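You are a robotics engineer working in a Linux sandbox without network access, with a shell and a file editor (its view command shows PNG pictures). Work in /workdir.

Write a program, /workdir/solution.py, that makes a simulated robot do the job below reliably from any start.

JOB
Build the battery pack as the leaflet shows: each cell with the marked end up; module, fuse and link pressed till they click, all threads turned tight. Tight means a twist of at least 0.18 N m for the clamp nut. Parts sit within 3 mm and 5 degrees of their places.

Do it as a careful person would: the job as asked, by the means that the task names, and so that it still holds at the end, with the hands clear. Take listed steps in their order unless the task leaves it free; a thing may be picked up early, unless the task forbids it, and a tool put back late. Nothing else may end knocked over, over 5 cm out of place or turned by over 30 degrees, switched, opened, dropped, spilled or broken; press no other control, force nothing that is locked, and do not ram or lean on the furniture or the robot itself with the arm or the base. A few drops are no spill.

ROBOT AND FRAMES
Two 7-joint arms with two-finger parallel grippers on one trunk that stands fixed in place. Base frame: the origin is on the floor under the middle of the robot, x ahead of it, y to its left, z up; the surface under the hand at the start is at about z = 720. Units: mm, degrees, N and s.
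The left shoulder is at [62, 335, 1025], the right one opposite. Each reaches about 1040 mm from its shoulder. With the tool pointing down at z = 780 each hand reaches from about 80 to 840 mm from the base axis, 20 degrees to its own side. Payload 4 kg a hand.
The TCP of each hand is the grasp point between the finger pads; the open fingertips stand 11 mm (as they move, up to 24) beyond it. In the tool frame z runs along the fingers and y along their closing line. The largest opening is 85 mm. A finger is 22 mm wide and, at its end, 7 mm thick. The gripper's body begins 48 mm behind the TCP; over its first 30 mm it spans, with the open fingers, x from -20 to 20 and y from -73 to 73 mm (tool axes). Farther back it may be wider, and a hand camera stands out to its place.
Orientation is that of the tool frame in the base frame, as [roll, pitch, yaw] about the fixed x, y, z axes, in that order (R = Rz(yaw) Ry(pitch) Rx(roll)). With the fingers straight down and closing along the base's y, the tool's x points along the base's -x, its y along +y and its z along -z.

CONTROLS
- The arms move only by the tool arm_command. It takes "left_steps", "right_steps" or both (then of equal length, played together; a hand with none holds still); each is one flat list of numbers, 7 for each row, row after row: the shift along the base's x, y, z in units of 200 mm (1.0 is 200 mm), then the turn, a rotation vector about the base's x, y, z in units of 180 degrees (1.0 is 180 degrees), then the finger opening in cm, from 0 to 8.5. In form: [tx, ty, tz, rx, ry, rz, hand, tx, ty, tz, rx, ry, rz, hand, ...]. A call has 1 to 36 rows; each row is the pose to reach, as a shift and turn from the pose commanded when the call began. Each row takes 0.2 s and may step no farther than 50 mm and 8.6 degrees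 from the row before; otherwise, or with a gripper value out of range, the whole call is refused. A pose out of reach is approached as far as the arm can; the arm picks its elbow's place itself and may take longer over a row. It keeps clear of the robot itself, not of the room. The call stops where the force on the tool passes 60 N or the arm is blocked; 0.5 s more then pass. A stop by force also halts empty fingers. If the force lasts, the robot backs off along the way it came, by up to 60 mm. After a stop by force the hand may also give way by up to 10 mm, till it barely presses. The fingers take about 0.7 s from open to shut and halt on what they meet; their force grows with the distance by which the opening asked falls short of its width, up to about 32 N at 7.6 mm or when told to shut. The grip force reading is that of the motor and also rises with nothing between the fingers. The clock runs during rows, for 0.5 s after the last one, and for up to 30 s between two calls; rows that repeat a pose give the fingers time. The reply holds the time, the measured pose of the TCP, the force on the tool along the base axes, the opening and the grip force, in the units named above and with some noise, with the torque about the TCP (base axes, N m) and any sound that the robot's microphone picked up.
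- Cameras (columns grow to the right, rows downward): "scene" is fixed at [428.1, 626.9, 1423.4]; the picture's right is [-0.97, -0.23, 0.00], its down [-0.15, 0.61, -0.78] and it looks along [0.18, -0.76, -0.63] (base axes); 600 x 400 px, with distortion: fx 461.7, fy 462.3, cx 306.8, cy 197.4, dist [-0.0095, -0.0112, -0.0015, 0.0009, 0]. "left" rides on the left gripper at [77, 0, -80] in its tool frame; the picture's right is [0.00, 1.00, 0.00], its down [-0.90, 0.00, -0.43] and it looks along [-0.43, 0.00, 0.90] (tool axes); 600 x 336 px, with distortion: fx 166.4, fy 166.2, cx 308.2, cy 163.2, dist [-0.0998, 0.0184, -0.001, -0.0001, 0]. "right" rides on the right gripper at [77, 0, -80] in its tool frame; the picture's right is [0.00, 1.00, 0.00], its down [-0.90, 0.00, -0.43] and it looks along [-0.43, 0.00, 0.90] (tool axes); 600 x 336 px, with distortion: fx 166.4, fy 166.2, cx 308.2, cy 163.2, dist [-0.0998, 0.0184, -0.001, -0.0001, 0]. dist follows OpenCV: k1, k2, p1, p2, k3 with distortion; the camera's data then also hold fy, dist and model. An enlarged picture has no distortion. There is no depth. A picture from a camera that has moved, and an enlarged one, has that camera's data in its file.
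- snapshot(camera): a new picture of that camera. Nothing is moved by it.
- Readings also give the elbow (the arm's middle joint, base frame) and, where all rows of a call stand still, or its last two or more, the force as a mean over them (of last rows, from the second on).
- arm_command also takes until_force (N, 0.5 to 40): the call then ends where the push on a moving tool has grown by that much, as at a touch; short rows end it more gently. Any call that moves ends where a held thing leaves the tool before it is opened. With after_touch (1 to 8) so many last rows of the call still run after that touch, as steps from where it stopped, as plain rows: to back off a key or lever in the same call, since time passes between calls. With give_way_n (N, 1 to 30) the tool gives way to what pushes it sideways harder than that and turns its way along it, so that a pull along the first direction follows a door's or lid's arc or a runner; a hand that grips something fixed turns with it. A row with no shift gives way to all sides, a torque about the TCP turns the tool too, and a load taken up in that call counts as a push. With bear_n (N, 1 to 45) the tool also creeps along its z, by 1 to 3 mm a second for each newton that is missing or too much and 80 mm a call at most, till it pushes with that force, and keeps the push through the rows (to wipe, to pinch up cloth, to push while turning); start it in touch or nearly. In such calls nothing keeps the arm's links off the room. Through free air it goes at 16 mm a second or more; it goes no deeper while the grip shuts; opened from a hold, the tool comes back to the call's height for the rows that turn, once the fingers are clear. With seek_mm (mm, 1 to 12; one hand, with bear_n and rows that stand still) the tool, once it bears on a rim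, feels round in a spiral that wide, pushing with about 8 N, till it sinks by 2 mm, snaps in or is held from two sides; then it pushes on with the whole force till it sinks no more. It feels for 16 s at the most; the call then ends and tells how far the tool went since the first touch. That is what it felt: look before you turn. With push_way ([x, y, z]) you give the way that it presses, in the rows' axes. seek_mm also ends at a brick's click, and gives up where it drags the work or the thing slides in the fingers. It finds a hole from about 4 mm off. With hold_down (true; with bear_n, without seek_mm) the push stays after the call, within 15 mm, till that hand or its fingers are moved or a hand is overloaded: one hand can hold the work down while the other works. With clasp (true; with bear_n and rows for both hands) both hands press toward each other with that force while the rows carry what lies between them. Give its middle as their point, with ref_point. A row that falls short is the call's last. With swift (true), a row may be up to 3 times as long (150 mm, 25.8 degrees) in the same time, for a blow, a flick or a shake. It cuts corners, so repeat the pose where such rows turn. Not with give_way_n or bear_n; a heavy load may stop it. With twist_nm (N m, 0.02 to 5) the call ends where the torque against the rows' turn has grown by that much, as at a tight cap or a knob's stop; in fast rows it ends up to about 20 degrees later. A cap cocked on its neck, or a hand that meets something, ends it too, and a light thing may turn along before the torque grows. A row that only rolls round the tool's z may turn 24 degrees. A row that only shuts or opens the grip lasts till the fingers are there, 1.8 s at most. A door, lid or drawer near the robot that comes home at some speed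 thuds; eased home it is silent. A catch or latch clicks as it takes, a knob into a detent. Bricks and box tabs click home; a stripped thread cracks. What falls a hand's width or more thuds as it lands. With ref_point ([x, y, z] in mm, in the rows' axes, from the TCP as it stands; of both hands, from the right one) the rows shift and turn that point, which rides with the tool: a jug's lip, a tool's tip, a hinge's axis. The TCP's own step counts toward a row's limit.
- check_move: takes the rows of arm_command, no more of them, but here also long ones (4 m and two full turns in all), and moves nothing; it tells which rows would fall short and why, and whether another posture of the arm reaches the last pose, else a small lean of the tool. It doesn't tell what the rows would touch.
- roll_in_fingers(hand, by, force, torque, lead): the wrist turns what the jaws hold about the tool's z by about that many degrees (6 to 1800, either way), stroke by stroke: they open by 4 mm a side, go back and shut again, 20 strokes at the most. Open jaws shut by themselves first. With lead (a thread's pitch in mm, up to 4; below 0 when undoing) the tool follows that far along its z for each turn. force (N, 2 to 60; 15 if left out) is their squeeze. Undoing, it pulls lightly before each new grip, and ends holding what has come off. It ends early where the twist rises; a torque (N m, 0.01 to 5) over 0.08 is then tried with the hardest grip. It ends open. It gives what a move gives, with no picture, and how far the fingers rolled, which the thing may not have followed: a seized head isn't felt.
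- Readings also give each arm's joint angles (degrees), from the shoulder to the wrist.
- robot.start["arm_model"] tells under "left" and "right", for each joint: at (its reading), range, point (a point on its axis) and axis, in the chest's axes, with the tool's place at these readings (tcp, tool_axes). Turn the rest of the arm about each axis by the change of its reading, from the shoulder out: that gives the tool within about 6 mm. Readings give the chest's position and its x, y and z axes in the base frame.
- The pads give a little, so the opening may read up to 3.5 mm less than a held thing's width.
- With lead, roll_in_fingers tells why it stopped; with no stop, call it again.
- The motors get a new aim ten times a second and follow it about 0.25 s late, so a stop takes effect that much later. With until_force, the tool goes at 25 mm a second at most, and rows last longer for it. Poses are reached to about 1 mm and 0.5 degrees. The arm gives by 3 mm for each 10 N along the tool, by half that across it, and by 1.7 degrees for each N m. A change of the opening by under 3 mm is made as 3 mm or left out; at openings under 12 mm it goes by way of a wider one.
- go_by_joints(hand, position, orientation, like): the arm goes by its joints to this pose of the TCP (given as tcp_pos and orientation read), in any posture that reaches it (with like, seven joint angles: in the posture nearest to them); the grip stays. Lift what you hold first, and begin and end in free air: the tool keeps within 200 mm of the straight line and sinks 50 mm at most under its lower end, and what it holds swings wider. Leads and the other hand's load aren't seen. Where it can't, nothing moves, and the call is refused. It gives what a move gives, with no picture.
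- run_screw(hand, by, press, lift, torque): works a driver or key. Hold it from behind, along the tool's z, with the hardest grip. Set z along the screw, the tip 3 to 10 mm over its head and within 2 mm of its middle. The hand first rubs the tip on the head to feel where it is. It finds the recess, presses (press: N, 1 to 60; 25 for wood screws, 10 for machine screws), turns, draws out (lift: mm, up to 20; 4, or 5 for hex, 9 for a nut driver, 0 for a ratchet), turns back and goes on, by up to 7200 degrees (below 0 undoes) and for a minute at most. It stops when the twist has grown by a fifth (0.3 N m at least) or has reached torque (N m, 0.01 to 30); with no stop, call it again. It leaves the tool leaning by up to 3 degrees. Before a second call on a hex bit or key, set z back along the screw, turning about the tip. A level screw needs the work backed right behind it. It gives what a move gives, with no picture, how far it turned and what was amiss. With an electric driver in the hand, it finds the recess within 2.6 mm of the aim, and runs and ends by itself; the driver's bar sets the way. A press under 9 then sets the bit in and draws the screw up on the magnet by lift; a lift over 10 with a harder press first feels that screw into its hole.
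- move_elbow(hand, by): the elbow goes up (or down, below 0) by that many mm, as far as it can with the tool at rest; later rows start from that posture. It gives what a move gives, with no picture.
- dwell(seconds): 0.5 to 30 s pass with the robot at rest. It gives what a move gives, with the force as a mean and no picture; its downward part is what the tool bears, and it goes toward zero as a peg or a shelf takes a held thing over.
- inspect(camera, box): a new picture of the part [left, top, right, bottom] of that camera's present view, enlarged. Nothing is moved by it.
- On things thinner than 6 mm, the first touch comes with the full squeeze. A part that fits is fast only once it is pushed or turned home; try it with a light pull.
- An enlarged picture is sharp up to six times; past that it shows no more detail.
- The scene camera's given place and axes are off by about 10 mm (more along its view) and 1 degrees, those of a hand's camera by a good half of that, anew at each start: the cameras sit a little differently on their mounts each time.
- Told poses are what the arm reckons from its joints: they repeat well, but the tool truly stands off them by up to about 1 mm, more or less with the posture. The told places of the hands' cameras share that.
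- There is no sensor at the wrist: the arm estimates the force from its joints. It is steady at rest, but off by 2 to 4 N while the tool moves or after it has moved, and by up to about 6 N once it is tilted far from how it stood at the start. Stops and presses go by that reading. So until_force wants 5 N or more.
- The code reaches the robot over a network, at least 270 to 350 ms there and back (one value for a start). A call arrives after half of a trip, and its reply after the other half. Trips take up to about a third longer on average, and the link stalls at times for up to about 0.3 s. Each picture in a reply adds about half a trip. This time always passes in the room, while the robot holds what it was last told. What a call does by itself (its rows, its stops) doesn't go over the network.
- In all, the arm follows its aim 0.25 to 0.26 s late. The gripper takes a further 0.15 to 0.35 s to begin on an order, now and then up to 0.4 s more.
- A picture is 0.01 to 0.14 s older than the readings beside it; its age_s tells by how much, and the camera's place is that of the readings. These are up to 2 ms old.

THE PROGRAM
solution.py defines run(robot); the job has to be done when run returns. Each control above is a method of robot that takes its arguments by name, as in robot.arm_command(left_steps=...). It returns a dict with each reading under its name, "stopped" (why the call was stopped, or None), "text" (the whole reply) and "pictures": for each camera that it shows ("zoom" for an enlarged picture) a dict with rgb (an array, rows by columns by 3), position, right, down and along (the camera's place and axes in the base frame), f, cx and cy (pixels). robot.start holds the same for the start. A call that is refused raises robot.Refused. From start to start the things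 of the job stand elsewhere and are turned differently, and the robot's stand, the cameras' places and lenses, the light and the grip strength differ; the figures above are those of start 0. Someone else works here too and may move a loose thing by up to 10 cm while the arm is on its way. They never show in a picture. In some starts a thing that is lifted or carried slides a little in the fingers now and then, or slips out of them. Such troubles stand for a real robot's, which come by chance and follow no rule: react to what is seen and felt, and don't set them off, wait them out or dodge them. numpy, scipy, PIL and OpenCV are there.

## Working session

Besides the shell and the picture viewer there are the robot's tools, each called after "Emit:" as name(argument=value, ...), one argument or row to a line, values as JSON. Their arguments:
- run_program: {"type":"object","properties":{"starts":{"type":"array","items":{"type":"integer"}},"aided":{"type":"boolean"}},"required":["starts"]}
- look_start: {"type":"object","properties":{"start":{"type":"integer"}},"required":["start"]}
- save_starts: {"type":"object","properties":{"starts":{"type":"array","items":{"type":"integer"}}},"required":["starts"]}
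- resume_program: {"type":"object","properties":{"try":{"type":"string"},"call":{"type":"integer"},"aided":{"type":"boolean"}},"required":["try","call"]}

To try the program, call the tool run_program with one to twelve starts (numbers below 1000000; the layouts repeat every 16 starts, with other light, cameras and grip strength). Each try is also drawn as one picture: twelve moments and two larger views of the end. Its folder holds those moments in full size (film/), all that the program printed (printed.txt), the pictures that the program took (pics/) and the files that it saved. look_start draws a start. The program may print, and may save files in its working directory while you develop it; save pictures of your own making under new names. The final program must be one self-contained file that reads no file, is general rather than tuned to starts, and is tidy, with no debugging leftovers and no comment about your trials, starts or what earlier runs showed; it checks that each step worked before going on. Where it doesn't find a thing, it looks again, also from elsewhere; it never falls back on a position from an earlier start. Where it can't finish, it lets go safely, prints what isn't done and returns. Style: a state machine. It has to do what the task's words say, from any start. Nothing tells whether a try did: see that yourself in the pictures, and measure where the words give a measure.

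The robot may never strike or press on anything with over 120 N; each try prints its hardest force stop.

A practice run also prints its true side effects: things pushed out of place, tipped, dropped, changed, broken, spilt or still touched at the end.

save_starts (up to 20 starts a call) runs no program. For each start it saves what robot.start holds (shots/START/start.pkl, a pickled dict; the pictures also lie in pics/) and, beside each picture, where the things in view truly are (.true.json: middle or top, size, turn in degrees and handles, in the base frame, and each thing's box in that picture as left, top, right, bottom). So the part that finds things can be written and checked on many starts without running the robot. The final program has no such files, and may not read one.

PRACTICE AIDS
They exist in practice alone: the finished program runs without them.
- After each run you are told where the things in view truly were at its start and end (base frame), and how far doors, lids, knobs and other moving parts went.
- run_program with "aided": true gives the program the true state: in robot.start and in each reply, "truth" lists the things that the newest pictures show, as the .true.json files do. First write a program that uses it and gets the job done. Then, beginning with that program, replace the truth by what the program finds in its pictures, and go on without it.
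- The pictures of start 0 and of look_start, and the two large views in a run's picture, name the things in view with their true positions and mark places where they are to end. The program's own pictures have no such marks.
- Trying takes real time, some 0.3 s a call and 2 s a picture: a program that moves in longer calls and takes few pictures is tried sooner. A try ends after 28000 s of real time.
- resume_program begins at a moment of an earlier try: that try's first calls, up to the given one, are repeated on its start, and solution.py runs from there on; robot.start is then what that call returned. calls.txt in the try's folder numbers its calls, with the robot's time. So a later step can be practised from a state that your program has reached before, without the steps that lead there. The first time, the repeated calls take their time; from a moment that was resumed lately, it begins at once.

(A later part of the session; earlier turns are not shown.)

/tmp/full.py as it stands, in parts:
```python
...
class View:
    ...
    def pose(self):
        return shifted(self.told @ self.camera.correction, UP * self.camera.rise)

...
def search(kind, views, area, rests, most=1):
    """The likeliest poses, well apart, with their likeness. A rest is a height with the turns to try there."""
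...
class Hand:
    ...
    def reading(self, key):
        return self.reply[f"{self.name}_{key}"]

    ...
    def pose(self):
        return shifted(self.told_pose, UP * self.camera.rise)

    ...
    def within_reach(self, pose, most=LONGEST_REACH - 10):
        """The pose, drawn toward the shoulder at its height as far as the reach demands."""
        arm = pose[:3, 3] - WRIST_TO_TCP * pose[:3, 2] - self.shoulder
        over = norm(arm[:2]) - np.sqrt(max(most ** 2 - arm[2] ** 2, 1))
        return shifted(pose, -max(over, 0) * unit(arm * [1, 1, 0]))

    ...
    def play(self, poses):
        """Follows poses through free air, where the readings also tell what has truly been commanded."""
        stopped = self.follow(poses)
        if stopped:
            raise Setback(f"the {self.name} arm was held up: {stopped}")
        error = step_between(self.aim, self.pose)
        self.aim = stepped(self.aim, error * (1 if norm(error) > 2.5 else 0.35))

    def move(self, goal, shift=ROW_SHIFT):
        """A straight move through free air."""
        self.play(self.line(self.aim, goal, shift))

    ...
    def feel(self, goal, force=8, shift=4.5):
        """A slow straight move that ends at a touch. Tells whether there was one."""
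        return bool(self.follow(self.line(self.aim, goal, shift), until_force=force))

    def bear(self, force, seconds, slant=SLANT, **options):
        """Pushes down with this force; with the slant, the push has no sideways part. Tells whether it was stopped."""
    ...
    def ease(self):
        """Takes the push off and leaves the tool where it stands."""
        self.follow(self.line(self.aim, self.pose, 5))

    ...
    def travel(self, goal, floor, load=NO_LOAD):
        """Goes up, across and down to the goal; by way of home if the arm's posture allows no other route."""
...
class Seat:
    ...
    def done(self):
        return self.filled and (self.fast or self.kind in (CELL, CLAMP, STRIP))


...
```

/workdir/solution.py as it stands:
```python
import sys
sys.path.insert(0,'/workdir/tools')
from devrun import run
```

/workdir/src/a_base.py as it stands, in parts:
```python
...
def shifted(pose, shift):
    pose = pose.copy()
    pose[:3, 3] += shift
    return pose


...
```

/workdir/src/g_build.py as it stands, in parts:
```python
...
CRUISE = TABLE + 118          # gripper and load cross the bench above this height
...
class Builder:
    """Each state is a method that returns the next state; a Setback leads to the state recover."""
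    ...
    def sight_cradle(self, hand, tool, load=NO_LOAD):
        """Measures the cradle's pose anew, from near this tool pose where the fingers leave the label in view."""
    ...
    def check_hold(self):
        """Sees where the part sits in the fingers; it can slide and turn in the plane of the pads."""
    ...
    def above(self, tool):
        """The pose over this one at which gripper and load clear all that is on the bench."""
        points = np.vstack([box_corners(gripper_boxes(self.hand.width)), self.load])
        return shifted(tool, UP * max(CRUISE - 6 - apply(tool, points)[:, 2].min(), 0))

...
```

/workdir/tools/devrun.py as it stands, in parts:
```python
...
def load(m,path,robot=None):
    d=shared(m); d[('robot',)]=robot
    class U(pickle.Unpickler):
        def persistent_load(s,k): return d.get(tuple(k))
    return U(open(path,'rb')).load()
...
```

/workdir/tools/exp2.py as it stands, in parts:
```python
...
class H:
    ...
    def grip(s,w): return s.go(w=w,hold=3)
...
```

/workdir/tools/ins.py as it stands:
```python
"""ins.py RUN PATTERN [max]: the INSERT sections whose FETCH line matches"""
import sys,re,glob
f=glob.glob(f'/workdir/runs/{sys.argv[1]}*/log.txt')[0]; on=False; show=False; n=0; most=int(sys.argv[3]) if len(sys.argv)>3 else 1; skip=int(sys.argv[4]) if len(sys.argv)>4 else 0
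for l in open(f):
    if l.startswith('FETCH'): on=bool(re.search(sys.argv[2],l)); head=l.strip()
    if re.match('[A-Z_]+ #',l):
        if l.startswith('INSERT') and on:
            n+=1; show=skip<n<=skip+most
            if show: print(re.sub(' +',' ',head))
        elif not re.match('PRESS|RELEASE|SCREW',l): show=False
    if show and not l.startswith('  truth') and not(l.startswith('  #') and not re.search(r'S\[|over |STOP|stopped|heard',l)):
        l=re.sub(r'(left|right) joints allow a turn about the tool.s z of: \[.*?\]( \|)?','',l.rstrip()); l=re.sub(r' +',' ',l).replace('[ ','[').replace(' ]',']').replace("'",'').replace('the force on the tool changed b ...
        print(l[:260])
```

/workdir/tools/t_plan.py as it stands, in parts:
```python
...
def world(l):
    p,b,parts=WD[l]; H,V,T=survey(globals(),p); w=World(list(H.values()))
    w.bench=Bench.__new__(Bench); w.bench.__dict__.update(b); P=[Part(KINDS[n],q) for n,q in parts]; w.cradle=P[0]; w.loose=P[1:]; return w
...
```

```bash
cd /workdir; for r in 027_start320 027_start321 027_start322 027_start328 027_start331 027_start324 027_start325 027_start327; do echo == $r; python3 tools/ins.py $r 'module>guard' 3 | cut -c1-200 | grep -v '^INSERT\|label'; done
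```

```text
== 027_start320
FETCH #487 t1393 guard module>guard module [ 773.79 -476.29 728.3 ] r+15/-95:1.5 r+15/-14:0.2
 fit 498_o30 check_hold guard module step [0.05 0.02 0.04 0. 0. -0.] [0.93] err [0.37 -1.02 -0.04] tilt 0.1/0
 #503 r {uf9} w24.1 F[0 2 0] j[-20 39 49 104] STOP6: TOUCH
PRINT Setback in insert: the guard module stopped 6.0 mm over its seat
FETCH #487 t1393 guard module>guard module [ 773.79 -476.29 728.3 ] r+15/-95:1.5 r+15/-14:0.2
 fit 510_o31 check_hold guard module step [0.01 0.02 -0. 0. 0. -0.01] [0.92] err [1.11 -0.58 0.93] tilt 0.2/0
 #515 r {uf9} w24.1 F[0 2 -1] j[-21 40 47 104] STOP7: TOUCH
PRINT Setback in insert: the guard module stopped 5.9 mm over its seat
FETCH #605 t1626 guard module>guard module [ 561.57 -243.1 728.3 ] r-15/-59:0.0 r-15/165:0.2
 fit 616_o33 check_hold guard module step [0.33 0.01 0.27 0. -0. -0.] [1.] err [0.69 -1.62 -0.26] tilt 0.1/0
 #621 r {uf9} w24.1 F[0 0 0] j[26 -14 43 -41] STOP8: TOUCH
PRESS #623 t1675
 #625 r {bear_n: 28} w24.1 F[-8 -2 28] j[26 -14 40 -41] heard: snap
 tq [-0.43, 0.02, -0.02] [(cradle, [625, -72, 765], -104.0), (clamp, [644, -78, 793], 0), (strip, [644, -78, 805], 0), (nut, [671, 27, 810], 0), (nut, [618, -181, 810], 0), (module, [614, -7, 742], 0)
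RELEASE #626 t1681
 fit 629_o34 release guard module step [-0.75 -0.48 0. 0. -0. 0.52] [1.] err [-0.33 -1.71 -0.34] tilt 0.5/1
== 027_start321
FETCH #500 t1386 guard module>guard module [ 586.93 -384.09 728.3 ] r+15/-93:0.0 r+15/1:0.2
 fit 511_o31 check_hold guard module step [0.32 0.06 -0.03 0. -0.01 -0.] [0.97] err [0.18 0.35 -0.34] tilt 0.1/0
 #516 r {uf9} w24.0 F[-1 -1 0] j[-28 45 48 118] STOP8: TOUCH
PRESS #518 t1433
 #520 r {bear_n: 28} w24.0 F[2 -10 27] j[-26 46 45 115] heard: snap
 tq [-0.18, 0.25, 0.02] [(cradle, [654, -49, 765], -88.0), (clamp, [673, -48, 793], 0), (strip, [674, -48, 805], 0), (nut, [670, 58, 810], 0), (nut, [678, -156, 810], 0), (module, [624, 10, 742], 2)]
RELEASE #521 t1439
 fit 524_o32 release guard module step [-0.53 0.23 0. -0. 0. 1.69] [0.95] err [0.07 0.46 -0.1] tilt 1.4/1
== 027_start322
FETCH #483 t1364 guard module>guard module [ 628.56 -336.81 728.3 ] r+15/-6:0.2 r+15/-3:0.3
 fit 494_o30 check_hold guard module step [-0.03 0.07 -0.21 -0. 0. 0.] [0.92] err [-0.41 1.06 -0.26] tilt 0.2/0
 #499 r {uf9} w24.1 F[0 -1 1] j[-38 53 60 111] STOP7: TOUCH
PRESS #501 t1416
 #502 r {bear_n: 18} w24.1 F[-5 -1 18] j[-36 52 58 109] heard: snap
 tq [-0.05, -0.18, -0.03] [(cradle, [670, -9, 765], -96.0), (clamp, [690, -12, 793], 0), (strip, [690, -11, 805], 0), (nut, [679, -118, 810], 0), (nut, [701, 95, 810], 0), (module, [650, 53, 742], 0)]
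RELEASE #503 t1419
 fit 506_o31 release guard module step [-0.86 0.63 0. -0. -0. 0.19] [0.96] err [-0.84 1.54 0.18] tilt 0.6/1
== 027_start328
FETCH #622 t1597 guard module>guard module [ 557.23 -251. 728.3 ] r+15/-180:0.0 r+15/-4:0.2
 fit 633_o34 check_hold guard module step [0.48 0.07 0.09 0. -0.01 -0.01] [0.82] err [0.6 -0.3 0.51] tilt 0.2/0
 #638 r {uf9} w23.9 F[0 0 1] j[-29 46 51 112] STOP8: TOUCH
PRESS #640 t1647
 #642 r {bear_n: 28} w23.9 F[-5 -3 29] j[-28 47 48 110] heard: snap
 tq [0.12, -0.14, 0.12] [(cradle, [653, -46, 765], -94.0), (clamp, [672, -48, 793], 0), (strip, [673, -48, 805], 0), (nut, [665, -154, 810], 0), (nut, [680, 59, 810], 0), (module, [630, 15, 742], 1)]
RELEASE #643 t1653
 fit 646_o35 release guard module step [-2.52 -0.63 0. -0. -0. 1.88] [0.95] err [0.27 0.64 -0.37] tilt 1.3/2
== 027_start331
FETCH #498 t1394 guard module>guard module [ 476.21 -267.79 728.3 ] r+0/-168:0.1 r+0/171:0.4
 fit 509_o31 check_hold guard module step [1.37 -0.02 0.6 -0. -0.01 0.] [0.98] err [-1.15 -0.06 -1.01] tilt 0.3/0
 #514 r {uf9} w24.1 F[2 0 1] j[6 -5 58 -33] STOP8: TOUCH
PRESS #516 t1443
 #518 r {bear_n: 28} w24.1 F[-7 -6 29] j[5 -5 58 -32] heard: snap
 tq [-0.26, 0.45, 0.3] [(cradle, [636, -96, 765], -98.0), (clamp, [656, -99, 793], 0), (strip, [656, -99, 805], 0), (nut, [672, 7, 810], 0), (nut, [640, -205, 810], 0), (module, [618, -32, 742], 0)]
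RELEASE #519 t1448
 fit 522_o32 release guard module step [-1.95 0.41 0.01 0. -0. 0.18] [0.55] err [-1.65 -0.63 -1.16] tilt 0.3/0
== 027_start324
FETCH #504 t1437 guard module>guard module [ 735.7 -429.43 728.3 ] r-15/-171:0.1 r-15/-179:0.3
 fit 515_o31 check_hold guard module step [0.33 -0.02 0.06 0. 0. -0.] [0.72] err [0.71 -1.12 0.49] tilt 0.3/0
 #520 r {uf9} w24.2 F[0 -2 1] j[9 1 48 -37] STOP7: TOUCH
PRESS #522 t1487
RELEASE #524 t1492
 fit 527_o32 release guard module step [-1.82 -1.15 0.01 0. 0. 0.84] [0.98] err [-0.37 -1.1 -1.08] tilt 0.3/1
== 027_start325
FETCH #665 t1672 guard module>guard module [ 539.07 -392.54 728.3 ] r+0/-169:0.1 r+0/170:0.4
 fit 676_o31 check_hold guard module step [-0.33 0.04 -0.02 0. 0. -0.] [0.94] err [0.96 0.74 -0.22] tilt 0.6/0
 #681 r {uf9} w24.1 F[0 1 1] j[5 -6 62 -35] STOP7: TOUCH
PRESS #683 t1720
 #685 r {bear_n: 28} w24.1 F[0 -7 27] j[6 -6 59 -37] heard: snap
 tq [-0.21, 0.34, 0.31] [(cradle, [633, -75, 765], -100.0), (clamp, [652, -79, 793], 0), (strip, [652, -78, 805], 0), (nut, [671, 27, 810], 0), (nut, [634, -184, 810], 0), (module, [617, -11, 742], 1)
RELEASE #686 t1725
 fit 689_o32 release guard module step [-1.49 1.02 -0.01 -0. -0. 0.75] [0.81] err [-1.37 0.22 -0.16] tilt 0.9/1
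== 027_start327
FETCH #599 t1599 guard module>guard module [ 621.39 -197.44 728.3 ] r+15/92:0.0 r+15/-6:0.4
 fit 611_o33 check_hold guard module step [0.23 -0.02 0.16 0. 0. -0.] [0.9] err [-0.4 0.28 0.11] tilt 0.2/0
 #616 r {uf9} w23.9 F[2 0 -2] j[-20 34 58 118] STOP8: TOUCH
PRESS #618 t1653
 #620 r {bear_n: 28} w23.9 F[-2 -4 28] j[-19 35 54 116] heard: snap
 tq [-0.52, -0.09, 0.15] [(cradle, [676, 13, 765], -95.0), (clamp, [695, 11, 793], 0), (strip, [695, 11, 805], 0), (nut, [706, 118, 810], 0), (nut, [686, -96, 810], 0), (module, [655, 75, 742], 1)]
RELEASE #621 t1658
 fit 624_o34 release guard module step [0.32 -0.53 0.01 -0. -0. 1.08] [0.97] err [0.2 -0.04 -0.1] tilt 1.2/2
```

```bash
cd /workdir; sed -n '/def insert/,/def screw_on/p' runs/027_start320/cur.py; sed -n '/def bear/,/def set_opening/p' runs/027_start320/cur.py; grep -n "guard module\", MODULE" runs/027_start320/cur.py; for r in 027_start321:517 027_start322:500 027_start328:639 027_start331:515 027_start324:521 027_start325:682 027_start327:617 027_start320:504 027_start320:516 027_start320:622; do grep -h "^  #${r#*:} " runs/${r%:*}/log.txt | cut -c1-330; done
```

```text
    def insert(self):
        """Measures cradle and held part from just beside the seat, and lowers the part into it."""
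        hand, cradle, seat = self.hand, self.world.cradle, self.move.seat
        self.sight_cradle(hand, self.above(cradle.pose @ self.move.within @ inv(self.held)), self.load)
        self.check_hold()
        tool = cradle.pose @ self.move.within @ inv(self.held)

        def height():
            return hand.pose[2, 3] - tool[2, 3]

        hand.travel(hand.within_reach(self.above(tool), LONGEST_REACH), CRUISE - 8, self.load)
        hand.move(shifted(tool, UP * max(seat.entry + 12, min(height(), 55))), 20)
        hand.clicks = 0
        if not hand.feel(shifted(tool, UP * (seat.entry + 2.5))):
            hand.feel(shifted(tool, -UP * 2), force=9, shift=1.5)
        if height() > seat.entry + 4 or not self.holding:
            raise Setback(f"the {seat.name} met something over its seat")
        hand.bear(9, 2 if height() > 2 else 0.6)
        if height() > max(seat.entry - 3, seat.entry / 2, seat.catch + 1):
            hand.bear(9, 0.4, seek_mm=4)
            cradle.pose = shifted(cradle.pose, 0.8 * (hand.pose - tool)[:3, 3] * [1, 1, 0])
        if seat.catch + 2.5 < height() < seat.entry - 3:
            hand.feel(shifted(hand.aim, -UP * (height() + 1)), force=9, shift=1.5)
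        if not -3.5 < height() < seat.catch + min(2.5, seat.entry - seat.catch - 1.2):
            hand.shunned.append(tool)
            raise Setback(f"the {seat.name} stopped {height():.1f} mm over its seat")
        return self.screw_on if seat.kind is NUT else self.press if seat.kind in PUSH_FITS else self.release

    def screw_on(self):
    def bear(self, force, seconds, **options):
        """Pushes straight down with this force."""
        return self.follow([self.aim] * round(seconds * 5), bear_n=force, push_way=[0, 0, -1], **options)

    def set_opening(self, opening):
1043:                    Seat("guard module", MODULE, frame(-25, 60, 9.5), 6.6, catch=3.7),
  #517 t1419 r {'bear_n': 9} p[631.4   8.6 773.3] w24.0 F[-3 -3 10] j[-28  45  48 118] 
  #500 t1399 r {'bear_n': 9} p[648.2  52.4 775.1] w24.1 F[-4 -4  9] j[-38  53  60 112] 
  #639 t1632 r {'bear_n': 9} p[634.4  20.5 775.5] w23.9 F[-2 -2  9] j[-29  46  52 112] 
  #515 t1426 r {'bear_n': 9} p[618.1 -41.8 773.3] w24.1 F[0 0 8] j[  5  -5  58 -33] 
  #521 t1470 r {'bear_n': 9} p[651.9  50.2 775. ] w24.2 F[-4 -4  9] j[  9   1  48 -37] 
  #682 t1703 r {'bear_n': 9} p[620.  -10.2 773.7] w24.1 F[-4 -1  9] j[  5  -6  62 -35] 
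  #617 t1638 r {'bear_n': 9} p[653.9  78.8 774. ] w23.9 F[-3 -2  9] j[-20  34  58 118] 
  #504 t1426 r {'bear_n': 9} p[619.4  -4.5 775.7] w24.1 F[-3 -1  8] j[-20  39  49 104] 
  #516 t1455 r {'bear_n': 9} p[608.   -8.2 775.3] w24.1 F[-3  0  8] j[-21  40  47 104] 
  #622 t1661 r {'bear_n': 9} p[604.   -4.5 775.9] w24.1 F[-4 -1  9] j[ 26 -14  42 -41] 
```

```bash
cd /workdir; cat tools/devrun.py; python3 -c "
import json;d=json.load(open('shots/3/pics/000_scene.true.json')) if __import__('os').path.exists('shots/3/pics/000_scene.true.json') else None
print(str(d)[:600])"; ls runs/038_start404 | head -20
```

```text
"""Dev harness: logs calls, views and fits; checkpoints the Builder at each state; resumes."""
import sys,os,pickle,types,time,re,json,traceback
sys.path.insert(0,'/workdir/tools')
from dev import source
import numpy as np
np.set_printoptions(precision=2,suppress=True,linewidth=200)
def module(text=None):
    m=types.ModuleType('cur'); sys.modules['cur']=m; text=text or source(); exec(compile(text,'cur.py','exec'),m.__dict__); return m
def shared(m):
    d={('kind',k.name):k for k in m.GRIPS}
    d.update({('grip',k.name,i):g for k in m.GRIPS for i,g in enumerate(m.GRIPS[k])}); return d
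def dump(m,obj,path,robot=None):
    ids={id(v):k for k,v in shared(m).items()}
    if robot is not None: ids[id(robot)]=('robot',)
    class P(pickle.Pickler):
        def persistent_id(s,o): return ids.get(id(o))
    with open(path,'wb') as f: P(f,4).dump(obj)
def load(m,path,robot=None):
    d=shared(m); d[('robot',)]=robot
    class U(pickle.Unpickler):
        def persistent_load(s,k): return d.get(tuple(k))
    return U(open(path,'rb')).load()
class Proxy:
    def __init__(s,r,log,n=0): s.r,s.log,s.n=r,log,n; s.start=r.start; s.Refused=r.Refused; s.truth=r.start.get('truth'); s.t=0
    def note(s,h,rep): return ''
    def __getattr__(s,name):
        def call(**k):
            s.n+=1
            try: rep=getattr(s.r,name)(**k)
            except s.r.Refused as e: s.log('  #%d %s REFUSED %s'%(s.n,name,e)); raise
            s.t=rep.get('time_s',s.t)
            if rep.get('truth'): s.truth=rep['truth']
            if name in('inspect','check_move'):
                if 'fall short' in rep['text']: s.log('  #%d check: %s'%(s.n,rep['text'][:200].replace('\n',' ')))
                return rep
            h=k.get('hand') or ('left' if 'left_steps' in k else 'right')
            o={a:b for a,b in k.items() if not a.endswith('steps') and a not in('hand','like','orientation','push_way')}
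            extra=[l for l in rep['text'].split('\n') if not re.match(r'(time_s|left_|right_|chest)',l) and l.strip() and 'joints allow' not in l]
            s.log('  #%d t%.0f %s %s%s p%s w%.1f F%s %s %s'%(s.n,s.t,h[0],'' if name=='arm_command' else name,o or '',np.array(rep[h+'_tcp_pos']),rep[h+'_width'],np.array(rep[h+'_force']).round().astype(int),s.note(h,rep),' | '.join(extra)[:400]))
            if name=='roll_in_fingers' or 'heard' in rep['text'] or 'leaves' in rep['text'] or 'left the' in rep['text']:
                s.n+=1; T=s.r.snapshot(camera='scene').get('truth') or []
                s.log('    tq',rep[h+'_wrist_torque'],[(t['name'].split()[-1],[int(c) for c in t['centre']],t['tilt'] if t['name']!='pack cradle' else t['yaw']) for t in T if (t['name']!='pack cell' and t['centre'][2]>738) or (t['name']=='pack cell' and t['tilt'] not in (0,180,1,179))])
            rep.pop('pictures',None); return rep
        return call
def run(robot):
    text=source(); open('cur.py','w').write(text); m=module(text); F=open('log.txt','w')
    def log(*a): print(*a,file=F,flush=True)
    opt=json.load(open('/workdir/tools/opt.json')); os.makedirs('ck',exist_ok=True); os.makedirs('fits',exist_ok=True)
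    px=Proxy(robot,log,opt.get('call',0))
    if opt.get('resume'):
        b,name=load(m,'/workdir/runs/%s/ck/%d.pkl'%(opt['resume'],opt['call']),px)
        name=opt.get('as',name)
        for old,new in zip(b.world.seats,m.leaflet()):
            if not(old.filled and old.kind is m.NUT): old.pose=new.pose
            old.entry,old.side,old.catch=new.entry,new.side,new.catch; old.__dict__.setdefault('fast',False)
        st=px.start; px.start=pickle.load(open('/workdir/shots/3/start.pkl','rb')); fresh=m.Builder(px); px.start=st
        for h_ in b.hands:
            if 'label_height' in h_.__dict__:
                h_.camera.rise=732-h_.__dict__.pop('label_height'); h_.aim[2,3]+=h_.camera.rise; h_.calibrated=True
        for o_,n_ in [(b,fresh),(b.world,fresh.world)]+list(zip(b.hands,fresh.hands)):
            for k_,v_ in n_.__dict__.items(): o_.__dict__.setdefault(k_,v_)
        w_=b.world.bench; w_.wood=w_.wood[m.cKDTree(b.world.cradle.points[:,:2]).query(w_.wood[:,:2])[0]>4]
    else: b,name=m.Builder(px),'unfold'
    m.LOG,m.PX=log,px
    def truth(*names):
        px.n+=1; T=robot.snapshot(camera='scene').get('truth') or []
        log('    TRUTH',[(t['name'].split()[-1],t['centre'],t['yaw'],t['tilt']) for t in T if t['name'].split()[-1] in names])
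    m.TRUTH=truth
    if opt.get('patch'): exec(open('/workdir/tools/'+opt['patch']).read(),m.__dict__)
    def note(h,rep):
        hand=b.hands[h=='right']; pose=m.shifted(m.frame(*rep[h+'_tcp_pos'],*rep[h+'_orientation']),m.UP*hand.camera.rise); mv=b.move
        f=sys._getframe(); out=''; st=None
        while f:
            if f.f_code.co_name=='follow' and 'part' in f.f_locals: out+='e%s'%np.array2string(m.step_between(f.f_locals['part'][-1],pose)[:3],precision=1)
            if f.f_code.co_name in('insert','press','press_home','release') and 'hand' in f.f_locals: st=f
            f=f.f_back
        if st and st.f_code.co_name=='press_home' and 'hold' in st.f_locals: out+=' over %.1f'%(pose[2,3]-st.f_locals['hold'].tool[2,3])
        elif st and mv.seat and hand is b.hand and b.held is not None:
            d=m.step_between(mv.within,m.inv(b.world.cradle.pose)@pose@b.held)
            if d[2]<40: out+=' S%s%.1fdeg'%(np.array2string(d[:3],precision=1),np.linalg.norm(d[3:5]))
        return out
    px.note=note
    def wrapfit(fn):
        f=getattr(m,fn)
        def g(kind,views,guess,play,*a,**k):
            r=f(kind,views,guess,play,*a,**k)
            if len(views)<=3 and not(fn=='fit_outline' and sys._getframe(1).f_code.co_name=='fit_part'):
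                g.n+=1; tag='%d_%s%d'%(px.n,fn[4],g.n); who=sys._getframe(1).f_code.co_name
                ax=a[0] if a and fn=='fit_outline' else np.eye(3); st=m.step_between(guess,r[0]); st=np.r_[st[:3]@ax,st[3:]@ax]
                c=m.apply(r[0],(kind.corners.min(0)+kind.corners.max(0))/2); tr=[t for t in px.truth or [] if t['name'].endswith(kind.name.split()[-1])]
                t=min(tr,key=lambda t:np.linalg.norm(t['centre']-c)) if tr else None
                log('  fit',tag,who,kind.name,'step',st,np.array(r[1:]),'err %s tilt %.1f/%s'%(c-t['centre'],m.angle(r[0][:3,2],m.UP),t['tilt']) if t else '')
                for v in views: v.__dict__.pop('colours',None) if False else None
                dump(m,dict(kind=kind,views=[{k_:x for k_,x in v.__dict__.items() if k_!='colours'} for v in views],guess=guess,play=play,a=a,k=k,r=r,truth=t,who=who),'fits/%s.pkl'%tag)
            return r
        g.n=0; setattr(m,fn,g)
    wrapfit('fit_outline'); wrapfit('fit_part')
    sl=m.sight_label
    def sight(view,near):
        r=sl(view,near); log('  label',None if r is None else (len(r[1]),m.step_between(near,r[0])[[0,1,2,5]]))
        if r is None or len(r[1])<7: dump(m,dict(view={k_:x for k_,x in view.__dict__.items() if k_!='colours'},near=near),'fits/%d_label.pkl'%px.n)
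        return r
    m.sight_label=sight
    def desc(h): return '%s%+d/%d:%.1f'%(h.hand.name[0],h.grip.lean,(m.swing_and_twist(h.tool)[1]+180)%360-180,h.cost)
    def hook(state):
        nm=state.__name__; mv=b.move
        log('%s #%d t%.0f'%(nm.upper(),px.n,px.t),*(['%s>%s'%(mv.part.kind.name,mv.seat.name if mv.seat else mv.place.pose[:2,3]),mv.part.pose[:3,3],desc(mv.pick),desc(mv.place)] if nm in('fetch','draw_cradle') else []))
        if nm in('choose','insert','hand_over','carry','peel','recover','tighten','press','press_home','screw_on') and not os.path.exists('ck/%d.pkl'%px.n): dump(m,(b,nm),'ck/%d.pkl'%px.n,px)
        if b.setbacks>opt.get('setbacks',6): return False
        if nm=='choose' and sum(s.filled for s in b.world.seats)>=opt.get('stop',99): return False
        return True
    def pr(*a):
        log('PRINT',*a); print(*a); e=sys.exc_info()[1]
        if isinstance(e,(ValueError,IndexError)): log(traceback.format_exc()); b.setbacks=99
        if e: log('  truth',[(t['name'].split()[-1],[int(c) for c in t['centre']],t['tilt']) for t in px.truth or []])
    m.print=pr
    states=[n for n in vars(m.Builder) if n in m.STATES] if hasattr(m,'STATES') else opt['states']
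    for n in states:
        def mk(f):
            def w(self):
                if sys._getframe(1).f_code.co_name=='run' and not hook(f): return None
                return f(self)
            w.__name__=f.__name__; return w
        setattr(m.Builder,n,mk(getattr(m.Builder,n)))
    if name!='unfold':
        uf=m.Builder.unfold
        def first(self): m.Builder.unfold=uf; return getattr(self,name)
        m.Builder.unfold=first
    try: b.run()
    except Exception: log(traceback.format_exc()); print(traceback.format_exc()[-600:])
    log('END t%.0f'%px.t,[s.name for s in b.world.seats if not s.filled])
{'time_s': 0.0, 'things': [{'name': 'pack cradle', 'centre': [667.0, -118.0, 765.0], 'size': [240.0, 90.0, 91.0], 'yaw': -94.0, 'tilt': 0, 'foot_top_z': [720.0, 811.0], 'box': [249, 162, 330, 265]}, {'name': 'pack cell', 'centre': [515.0, 192.0, 752.0], 'size': [18.0, 18.0, 65.0], 'yaw': 98.0, 'tilt': 0, 'foot_top_z': [720.0, 785.0], 'box': [294, 344, 304, 369]}, {'name': 'pack cell', 'centre': [720.0, 234.0, 752.0], 'size': [18.0, 18.0, 65.0], 'yaw': 165.0, 'tilt': 0, 'foot_top_z': [720.0, 785.0], 'box': [178, 322, 195, 347]}, {'name': 'pack cell', 'centre': [615.0, 173.0, 758.0], 'size': [18
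calls.txt
ck
cur.py
film
film.png
fits
log.txt
pics
printed.txt
solution.py
```

```bash
cd /workdir; cat > tools/stat.py <<'E'
"""stat.py RUNNO: per kind, inserts / with seek or taps / setbacks"""
import sys,re,glob,collections
T=collections.defaultdict(lambda:[0,0,0,[]])
for f in sorted(glob.glob(f'/workdir/runs/{sys.argv[1]}_*/log.txt')):
    kind=None; ins=False
    for l in open(f):
        if l.startswith('FETCH'): kind=re.search(r't\d+ (.*?)>',l).group(1)
        if re.match('[A-Z_]+ #',l):
            ins=l.startswith('INSERT')
            if ins: T[kind][0]+=1
        if ins and 'seek_mm' in l:
            T[kind][1]+=1; g=re.search(r'first touch: \[(.*?)\]',l)
            if g: T[kind][3].append(g.group(1).replace(' ',''))
        if ins and 'Setback in insert' in l: T[kind][2]+=1
for k,v in T.items(): print(k,v[:3],' '.join(v[3][:int(sys.argv[2]) if len(sys.argv)>2 else 0]))
E
python3 tools/stat.py 027 14; echo; python3 tools/stat.py 038 14
```

```text
cell [82, 21, 2] -2.6,-0.2,-22.0 -2.0,0.5,-22.7 -3.6,4.8,-24.1 -2.1,-1.0,-21.8 -3.0,-3.2,-24.0 0.7,1.3,-24.0 -4.9,0.0,-24.0 -2.0,1.4,-22.7 -0.2,-0.5,-21.7 -2.9,1.1,-22.3 -3.3,6.0,-24.0 -2.9,5.3,-24.0 -3.6,-0.6,-18.9 -1.8,0.7,-22.8
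clamp [9, 5, 0] -1.4,-2.8,-13.8 0.1,-2.5,-13.8 -2.2,-2.8,-13.8 -0.9,-3.2,-13.9 -1.9,-3.3,-13.8
contact strip [12, 2, 3] 0.1,2.9,-10.9 -3.1,2.7,-11.2
nut [16, 6, 0] 0.8,-1.4,-0.8 -3.1,-7.0,-3.6 -6.9,-0.1,-3.1 1.1,-4.5,-3.3 -2.5,4.6,-2.9 -8.3,0.2,-2.7
guard module [10, 10, 2] -5.4,-6.8,-1.2 -3.3,3.6,-1.1 4.1,-8.8,-0.4 -9.5,-5.0,-1.3 -2.1,-4.5,-2.6 -4.6,2.3,-0.6 -4.6,-8.0,-2.5 -4.1,-9.5,-1.1 -7.2,-11.6,-0.7 -2.4,3.0,-0.6
fuse [8, 3, 0] -2.2,-0.7,-7.4 -0.1,0.1,-2.3 3.5,6.2,-11.3
link [7, 1, 0] -4.0,3.8,-7.9

cell [94, 32, 14] -2.0,1.8,-22.4 -2.8,1.6,-22.6 -2.7,2.1,-23.3 -4.3,5.0,-24.0 -1.6,1.2,-22.4 -2.1,-3.5,-11.5 -3.0,-2.1,-13.4 -2.7,-0.8,-22.0 -2.2,-0.7,-22.3 -2.6,-0.9,-22.1 -1.9,-3.4,-23.8 -3.1,-2.1,-23.9 -1.5,1.3,-22.5 -1.6,1.9,-22.5
clamp [16, 0, 7] 
contact strip [10, 2, 1] -2.9,-2.7,-11.1 -1.9,4.1,-11.1
nut [23, 5, 7] 0.4,0.7,0.1 -3.4,-6.6,-3.2 -7.9,-3.1,-3.7 1.6,2.2,-2.7 -8.7,-3.7,-3.3
guard module [37, 32, 33] -3.7,3.0,-1.4 -2.0,2.1,-0.6 -0.6,2.4,-1.2 -0.3,0.3,-0.5 -4.5,-3.8,-0.9 -0.3,0.2,-0.5 -1.9,-0.1,-1.0 -0.2,-0.6,-0.7 0.0,-0.5,-0.8 -0.2,-0.7,-0.5 -1.0,0.9,-2.1 -1.4,-1.4,-2.3 -3.2,-1.6,-2.1 -1.6,-2.5,-5.1
fuse [5, 3, 1] -5.1,-2.3,-11.1 -1.0,-1.6,-0.3 -0.2,1.0,-6.3
link [2, 1, 0] -3.1,2.4,-7.8
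```

```bash
cd /workdir
cat > tools/p_only.py <<'E'
_done = Seat.done.fget
Seat.done = property(lambda s: s.kind not in (MODULE, FUSE, LINK) or _done(s))
E
cat > tools/p_map.py <<'E'
exec(open('/workdir/tools/p_only.py').read())
def insert(self):
    hand, cradle, seat = self.hand, self.world.cradle, self.move.seat
    self.sight_cradle(hand, self.above(cradle.pose @ self.move.within @ inv(self.held)), self.load)
    self.check_hold()
    tool = cradle.pose @ self.move.within @ inv(self.held)
    def height(): return hand.pose[2, 3] - tool[2, 3]
    hand.travel(hand.within_reach(self.above(tool), LONGEST_REACH), CRUISE - 8, self.load)
    hand.move(shifted(tool, UP * max(seat.entry + 12, min(height(), 55))), 20)
    hand.clicked = False
    out=[]
    for dx,dy in [(0,0),(2,0),(-2,0),(0,2),(0,-2),(1,0),(-1,0),(0,1),(0,-1),(0,0)]:
        aim = shifted(tool, cradle.pose[:3,:3] @ (dx,dy,0))
        hand.move(shifted(hand.aim, UP*(seat.entry+4-height())), 4)
        hand.play([shifted(aim, UP*(seat.entry+3))]*2)
        hand.feel(shifted(aim, -UP*2), force=6, shift=1.2)
        e=(hand.pose-tool)[:3,3] @ cradle.pose[:3,:3]
        out.append('(%d,%d)>(%.1f,%.1f) %.1f F%.0f'%(dx,dy,e[0],e[1],e[2],hand.reading('force')[2]))
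    LOG('MAP',seat.name,'lean',self.move.place.grip.lean,'; '.join(out))
    out=[]
    for f in (9,13,18,23,28):
        if not hand.clicked:
            hand.bear(f,2); out.append('%d:%.1f%s'%(f,height(),'*'*hand.clicked))
    LOG('MAP press',' '.join(out))
    hand.ease()
    return self.release
insert.__name__='insert'
Builder.insert=insert
E
cat tools/opt.sh; tools/opt.sh patch p_map.py setbacks 2; cat tools/opt.json
```

```text
#!/bin/bash
# usage: opt.sh [stop N] [resume RUN CALL]; also installs the dev solution.py
python3 - "$@" <<'P'
import sys,json,re
a=sys.argv[1:]; o={}
if 'stop' in a: o['stop']=int(a[a.index('stop')+1])
if 'patch' in a: o['patch']=a[a.index('patch')+1]
if 'setbacks' in a: o['setbacks']=int(a[a.index('setbacks')+1])
if 'as' in a: o['as']=a[a.index('as')+1]
if 'resume' in a: o['resume']=a[a.index('resume')+1]; o['call']=int(a[a.index('resume')+2])
s=open('/workdir/src/g_build.py').read(); o['states']=re.findall(r'    def (\w+)\(self\)',s[s.index('# -- states'):])
json.dump(o,open('/workdir/tools/opt.json','w'))
open('/workdir/solution.py','w').write("import sys\nsys.path.insert(0,'/workdir/tools')\nfrom devrun import run\n")
P
{"patch": "p_map.py", "setbacks": 2, "states": ["unfold", "survey", "choose", "examine", "fetch", "hand_over", "set_down", "draw_cradle", "insert", "screw_on", "tighten", "press", "release", "press_home", "recover", "finish"]}
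```

Emit:
run_program(
  starts=[419,420,422,423,425,430],
  aided=true,
)

```text
start 419: the program ran to its end; ended at 896 s after 479 calls; force stops 0; side effects: none; picture: runs/039_start419/film.png
truly, at the start (base frame, mm): pack cradle middle [667.0, -119.0, 765.0], turned -94.0 degrees; pack cell middle [515.0, 191.0, 752.0], turned 98.0 degrees; pack cell middle [720.0, 233.0, 752.0], turned 165.0 degrees; pack cell middle [615.0, 173.0, 758.0], turned -90.0 degrees; pack cell middle [665.0, 173.0, 758.0], turned -90.0 degrees; pack cell middle [560.0, 204.0, 752.0], turned -67.0 degrees; pack cell middle [665.0, 127.0, 758.0], turned -90.0 degrees; pack cell middle [599.0, 39.0, 752.0], turned 169.0 degrees; pack cell middle [729.0, 66.0, 752.0], turned -22.0 degrees; cell clamp middle [585.0, -100.0, 726.0], turned -90.0 degrees; contact strip middle [514.0, -54.0, 738.0], turned 77.0 degrees; clamp nut middle [538.0, -366.0, 727.0], turned 120.0 degrees; clamp nut middle [732.0, -376.0, 727.0], turned 13.0 degrees; guard module middle [517.0, -296.0, 729.0], turned -166.0 degrees; pack fuse middle [580.0, -299.0, 724.0], turned 38.0 degrees; arming link middle [715.0, -488.0, 726.0], turned 43.0 degrees
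truly, at the end (base frame, mm): 
Setback in release: the link is not in its seat
Setback in choose: no way was found to hold the link
Setback in choose: no way was found to hold the link
Not done: link

start 420: the program ran to its end; ended at 983 s after 535 calls; force stops 0; side effects: none; picture: runs/039_start420/film.png
truly, at the start (base frame, mm): pack cradle middle [745.0, -1.0, 765.0], turned -91.0 degrees; pack cell middle [540.0, 303.0, 752.0], turned 74.0 degrees; pack cell middle [771.0, 337.0, 752.0], turned -174.0 degrees; pack cell middle [585.0, 274.0, 752.0], turned -71.0 degrees; pack cell middle [710.0, 276.0, 758.0], turned -89.0 degrees; pack cell middle [549.0, 175.0, 752.0], turned 116.0 degrees; pack cell middle [711.0, 230.0, 758.0], turned -89.0 degrees; pack cell middle [608.0, 182.0, 752.0], turned 132.0 degrees; pack cell middle [774.0, 187.0, 752.0], turned -109.0 degrees; cell clamp middle [638.0, -4.0, 726.0], turned -89.0 degrees; contact strip middle [579.0, -6.0, 738.0], turned -111.0 degrees; clamp nut middle [592.0, -296.0, 727.0], turned 87.0 degrees; clamp nut middle [608.0, -234.0, 727.0], turned 50.0 degrees; guard module middle [735.0, -429.0, 729.0], turned -82.0 degrees; pack fuse middle [551.0, -205.0, 724.0], turned 128.0 degrees; arming link middle [701.0, -427.0, 726.0], turned 91.0 degrees
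truly, at the end (base frame, mm): pack cradle middle [744.0, -2.0, 765.0], turned -91.0 degrees; pack cell middle [540.0, 303.0, 752.0], turned 74.0 degrees; pack cell middle [771.0, 337.0, 752.0], turned -174.0 degrees; pack cell middle [585.0, 274.0, 752.0], turned -71.0 degrees; pack cell middle [710.0, 276.0, 758.0], turned -89.0 degrees; pack cell middle [549.0, 175.0, 752.0], turned 116.0 degrees; pack cell middle [711.0, 230.0, 758.0], turned -89.0 degrees; pack cell middle [608.0, 182.0, 752.0], turned 132.0 degrees; pack cell middle [774.0, 187.0, 752.0], turned -109.0 degrees; cell clamp middle [636.0, -4.0, 726.0], turned -90.0 degrees; contact strip middle [579.0, -6.0, 738.0], turned -111.0 degrees; clamp nut middle [592.0, -296.0, 727.0], turned 87.0 degrees; clamp nut middle [608.0, -234.0, 727.0], turned 50.0 degrees; guard module middle [718.0, 58.0, 742.0], turned -91.0 degrees; pack fuse middle [670.0, -11.0, 724.0], turned 77.0 degrees; arming link middle [701.0, -427.0, 726.0], turned 91.0 degrees
Setback in release: the fuse is not in its seat
Setback in release: the fuse is not in its seat
Setback in release: the fuse is not in its seat
Not done: fuse, link

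start 422: the program ran to its end; ended at 919 s after 528 calls; force stops 0; side effects: none; picture: runs/039_start422/film.png
truly, at the start (base frame, mm): pack cradle middle [731.0, 85.0, 765.0], turned -89.0 degrees; pack cell middle [559.0, 329.0, 752.0], turned -148.0 degrees; pack cell middle [776.0, 438.0, 752.0], turned -122.0 degrees; pack cell middle [581.0, 419.0, 752.0], turned -151.0 degrees; pack cell middle [711.0, 353.0, 758.0], turned -91.0 degrees; pack cell middle [602.0, 317.0, 752.0], turned 117.0 degrees; pack cell middle [710.0, 307.0, 758.0], turned -91.0 degrees; pack cell middle [547.0, 258.0, 752.0], turned 81.0 degrees; pack cell middle [778.0, 244.0, 752.0], turned -109.0 degrees; cell clamp middle [635.0, 100.0, 726.0], turned -90.0 degrees; contact strip middle [569.0, 113.0, 734.0], turned -116.0 degrees; clamp nut middle [759.0, -270.0, 727.0], turned 168.0 degrees; clamp nut middle [642.0, -124.0, 727.0], turned 84.0 degrees; guard module middle [616.0, -57.0, 729.0], turned 38.0 degrees; pack fuse middle [554.0, -58.0, 724.0], turned -21.0 degrees; arming link middle [594.0, -194.0, 726.0], turned 25.0 degrees
truly, at the end (base frame, mm): pack cradle middle [728.0, 87.0, 765.0], turned -89.0 degrees; pack cell middle [559.0, 329.0, 752.0], turned -148.0 degrees; pack cell middle [776.0, 438.0, 752.0], turned -122.0 degrees; pack cell middle [581.0, 419.0, 752.0], turned -151.0 degrees; pack cell middle [711.0, 353.0, 758.0], turned -91.0 degrees; pack cell middle [602.0, 317.0, 752.0], turned 117.0 degrees; pack cell middle [710.0, 307.0, 758.0], turned -91.0 degrees; pack cell middle [547.0, 258.0, 752.0], turned 81.0 degrees; pack cell middle [778.0, 244.0, 752.0], turned -109.0 degrees; cell clamp middle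 [635.0, 100.0, 726.0], turned -90.0 degrees; contact strip middle [569.0, 113.0, 734.0], turned -116.0 degrees; clamp nut middle [759.0, -270.0, 727.0], turned 168.0 degrees; clamp nut middle [642.0, -124.0, 727.0], turned 84.0 degrees; guard module middle [700.0, 146.0, 742.0], turned -89.0 degrees; pack fuse middle [702.0, 74.0, 749.0], turned 91.0 degrees; arming link middle [703.0, 11.0, 751.0], turned 90.0 degrees
Setback in fetch: the fingers shut to 0 mm, not to 29 mm
Setback in release: the link is not in its seat
Setback in choose: no loose link is to be seen
Setback in choose: no loose link is to be seen
Not done: link

start 423: the program ran to its end; ended at 896 s after 475 calls; force stops 0; side effects: none; picture: runs/039_start423/film.png
truly, at the start (base frame, mm): pack cradle middle [744.0, -9.0, 765.0], turned -94.0 degrees; pack cell middle [596.0, 329.0, 752.0], turned 41.0 degrees; pack cell middle [770.0, 339.0, 752.0], turned -51.0 degrees; pack cell middle [563.0, 245.0, 752.0], turned -36.0 degrees; pack cell middle [714.0, 275.0, 758.0], turned -87.0 degrees; pack cell middle [666.0, 226.0, 758.0], turned -87.0 degrees; pack cell middle [716.0, 229.0, 758.0], turned -87.0 degrees; pack cell middle [604.0, 199.0, 752.0], turned 72.0 degrees; pack cell middle [779.0, 168.0, 752.0], turned 29.0 degrees; cell clamp middle [659.0, -32.0, 726.0], turned -90.0 degrees; contact strip middle [570.0, 32.0, 739.0], turned -73.0 degrees; clamp nut middle [646.0, -351.0, 727.0], turned 134.0 degrees; clamp nut middle [623.0, -259.0, 727.0], turned 149.0 degrees; guard module middle [622.0, -197.0, 729.0], turned 3.0 degrees; pack fuse middle [553.0, -219.0, 724.0], turned -42.0 degrees; arming link middle [597.0, -120.0, 726.0], turned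 55.0 degrees
truly, at the end (base frame, mm): pack cradle middle [743.0, -9.0, 765.0], turned -93.0 degrees; pack cell middle [596.0, 329.0, 752.0], turned 41.0 degrees; pack cell middle [770.0, 339.0, 752.0], turned -51.0 degrees; pack cell middle [563.0, 245.0, 752.0], turned -36.0 degrees; pack cell middle [714.0, 275.0, 758.0], turned -87.0 degrees; pack cell middle [666.0, 226.0, 758.0], turned -87.0 degrees; pack cell middle [716.0, 229.0, 758.0], turned -87.0 degrees; pack cell middle [604.0, 199.0, 752.0], turned 72.0 degrees; pack cell middle [779.0, 168.0, 752.0], turned 29.0 degrees; cell clamp middle [548.0, -233.0, 726.0], turned 90.0 degrees; contact strip middle [570.0, 32.0, 739.0], turned -73.0 degrees; clamp nut middle [646.0, -351.0, 727.0], turned 134.0 degrees; clamp nut middle [623.0, -259.0, 727.0], turned 149.0 degrees; guard module middle [720.0, 52.0, 742.0], turned -93.0 degrees; pack fuse middle [687.0, -12.0, 730.0], turned -110.0 degrees; arming link middle [597.0, -120.0, 726.0], turned 55.0 degrees
Setback in release: the fuse is not in its seat
Setback in release: the fuse is not in its seat
Setback in choose: no way was found to hold the fuse
Not done: fuse, link

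start 425: the program ran to its end; ended at 695 s after 388 calls; force stops 0; side effects: none; picture: runs/039_start425/film.png
truly, at the start (base frame, mm): pack cradle middle [690.0, -20.0, 765.0], turned -95.0 degrees; pack cell middle [506.0, 336.0, 752.0], turned -53.0 degrees; pack cell middle [704.0, 365.0, 752.0], turned 160.0 degrees; pack cell middle [491.0, 243.0, 752.0], turned -175.0 degrees; pack cell middle [665.0, 273.0, 758.0], turned -90.0 degrees; pack cell middle [615.0, 227.0, 758.0], turned -90.0 degrees; pack cell middle [665.0, 227.0, 758.0], turned -90.0 degrees; pack cell middle [530.0, 180.0, 752.0], turned 128.0 degrees; pack cell middle [675.0, 143.0, 752.0], turned 54.0 degrees; cell clamp middle [597.0, 15.0, 726.0], turned -92.0 degrees; contact strip middle [501.0, -39.0, 737.0], turned -82.0 degrees; clamp nut middle [614.0, -183.0, 727.0], turned 79.0 degrees; clamp nut middle [544.0, -283.0, 727.0], turned -96.0 degrees; guard module middle [708.0, -376.0, 729.0], turned -153.0 degrees; pack fuse middle [600.0, -257.0, 724.0], turned 46.0 degrees; arming link middle [725.0, -188.0, 726.0], turned 154.0 degrees
truly, at the end (base frame, mm): pack cradle middle [690.0, -19.0, 765.0], turned -95.0 degrees; pack cell middle [506.0, 336.0, 752.0], turned -53.0 degrees; pack cell middle [704.0, 365.0, 752.0], turned 160.0 degrees; pack cell middle [491.0, 243.0, 752.0], turned -175.0 degrees; pack cell middle [665.0, 273.0, 758.0], turned -90.0 degrees; pack cell middle [615.0, 227.0, 758.0], turned -90.0 degrees; pack cell middle [665.0, 227.0, 758.0], turned -90.0 degrees; pack cell middle [530.0, 180.0, 752.0], turned 128.0 degrees; pack cell middle [675.0, 143.0, 752.0], turned 54.0 degrees; cell clamp middle [596.0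, 15.0, 726.0], turned -92.0 degrees; contact strip middle [501.0, -39.0, 737.0], turned -82.0 degrees; clamp nut middle [614.0, -183.0, 727.0], turned 79.0 degrees; clamp nut middle [544.0, -283.0, 727.0], turned -96.0 degrees; guard module middle [668.0, 43.0, 743.0], turned -95.0 degrees; pack fuse middle [621.0, -32.0, 730.0], turned 115.0 degrees; arming link middle [725.0, -188.0, 726.0], turned 154.0 degrees
Setback in release: the fuse is not in its seat
Setback in choose: no way was found to hold the fuse
Setback in choose: no way was found to hold the fuse
Not done: fuse, link

start 430: the program ran to its end; ended at 640 s after 343 calls; force stops 0; side effects: none; picture: runs/039_start430/film.png
truly, at the start (base frame, mm): pack cradle middle [690.0, 0.0, 765.0], turned -90.0 degrees; pack cell middle [489.0, 292.0, 752.0], turned 118.0 degrees; pack cell middle [713.0, 323.0, 752.0], turned -15.0 degrees; pack cell middle [497.0, 250.0, 752.0], turned -68.0 degrees; pack cell middle [665.0, 273.0, 758.0], turned -90.0 degrees; pack cell middle [510.0, 202.0, 752.0], turned -23.0 degrees; pack cell middle [665.0, 227.0, 758.0], turned -90.0 degrees; pack cell middle [527.0, 155.0, 752.0], turned -132.0 degrees; pack cell middle [717.0, 183.0, 752.0], turned 36.0 degrees; cell clamp middle [597.0, 19.0, 726.0], turned -94.0 degrees; contact strip middle [504.0, -16.0, 738.0], turned -89.0 degrees; clamp nut middle [738.0, -162.0, 727.0], turned 2.0 degrees; clamp nut middle [700.0, -406.0, 727.0], turned 102.0 degrees; guard module middle [601.0, -265.0, 729.0], turned -34.0 degrees; pack fuse middle [723.0, -259.0, 724.0], turned -101.0 degrees; arming link middle [518.0, -172.0, 726.0], turned -44.0 degrees
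truly, at the end (base frame, mm): pack cradle middle [691.0, 0.0, 765.0], turned -90.0 degrees; pack cell middle [489.0, 292.0, 752.0], turned 118.0 degrees; pack cell middle [713.0, 323.0, 752.0], turned -15.0 degrees; pack cell middle [497.0, 250.0, 752.0], turned -68.0 degrees; pack cell middle [665.0, 273.0, 758.0], turned -90.0 degrees; pack cell middle [510.0, 202.0, 752.0], turned -23.0 degrees; pack cell middle [665.0, 227.0, 758.0], turned -90.0 degrees; pack cell middle [527.0, 155.0, 752.0], turned -132.0 degrees; pack cell middle [717.0, 183.0, 752.0], turned 36.0 degrees; cell clamp middle [597.0, 19.0, 726.0], turned -94.0 degrees; contact strip middle [504.0, -16.0, 738.0], turned -89.0 degrees; clamp nut middle [738.0, -162.0, 727.0], turned 2.0 degrees; clamp nut middle [700.0, -406.0, 727.0], turned 102.0 degrees; guard module middle [664.0, 59.0, 746.0], turned -91.0 degrees; pack fuse middle [723.0, -259.0, 724.0], turned -101.0 degrees; arming link middle [518.0, -172.0, 726.0], turned -44.0 degrees
Setback in press_home: the guard module does not click home
Setback in press_home: the guard module does not click home
Setback in press_home: the guard module does not click home
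Not done: guard module, fuse, link
```

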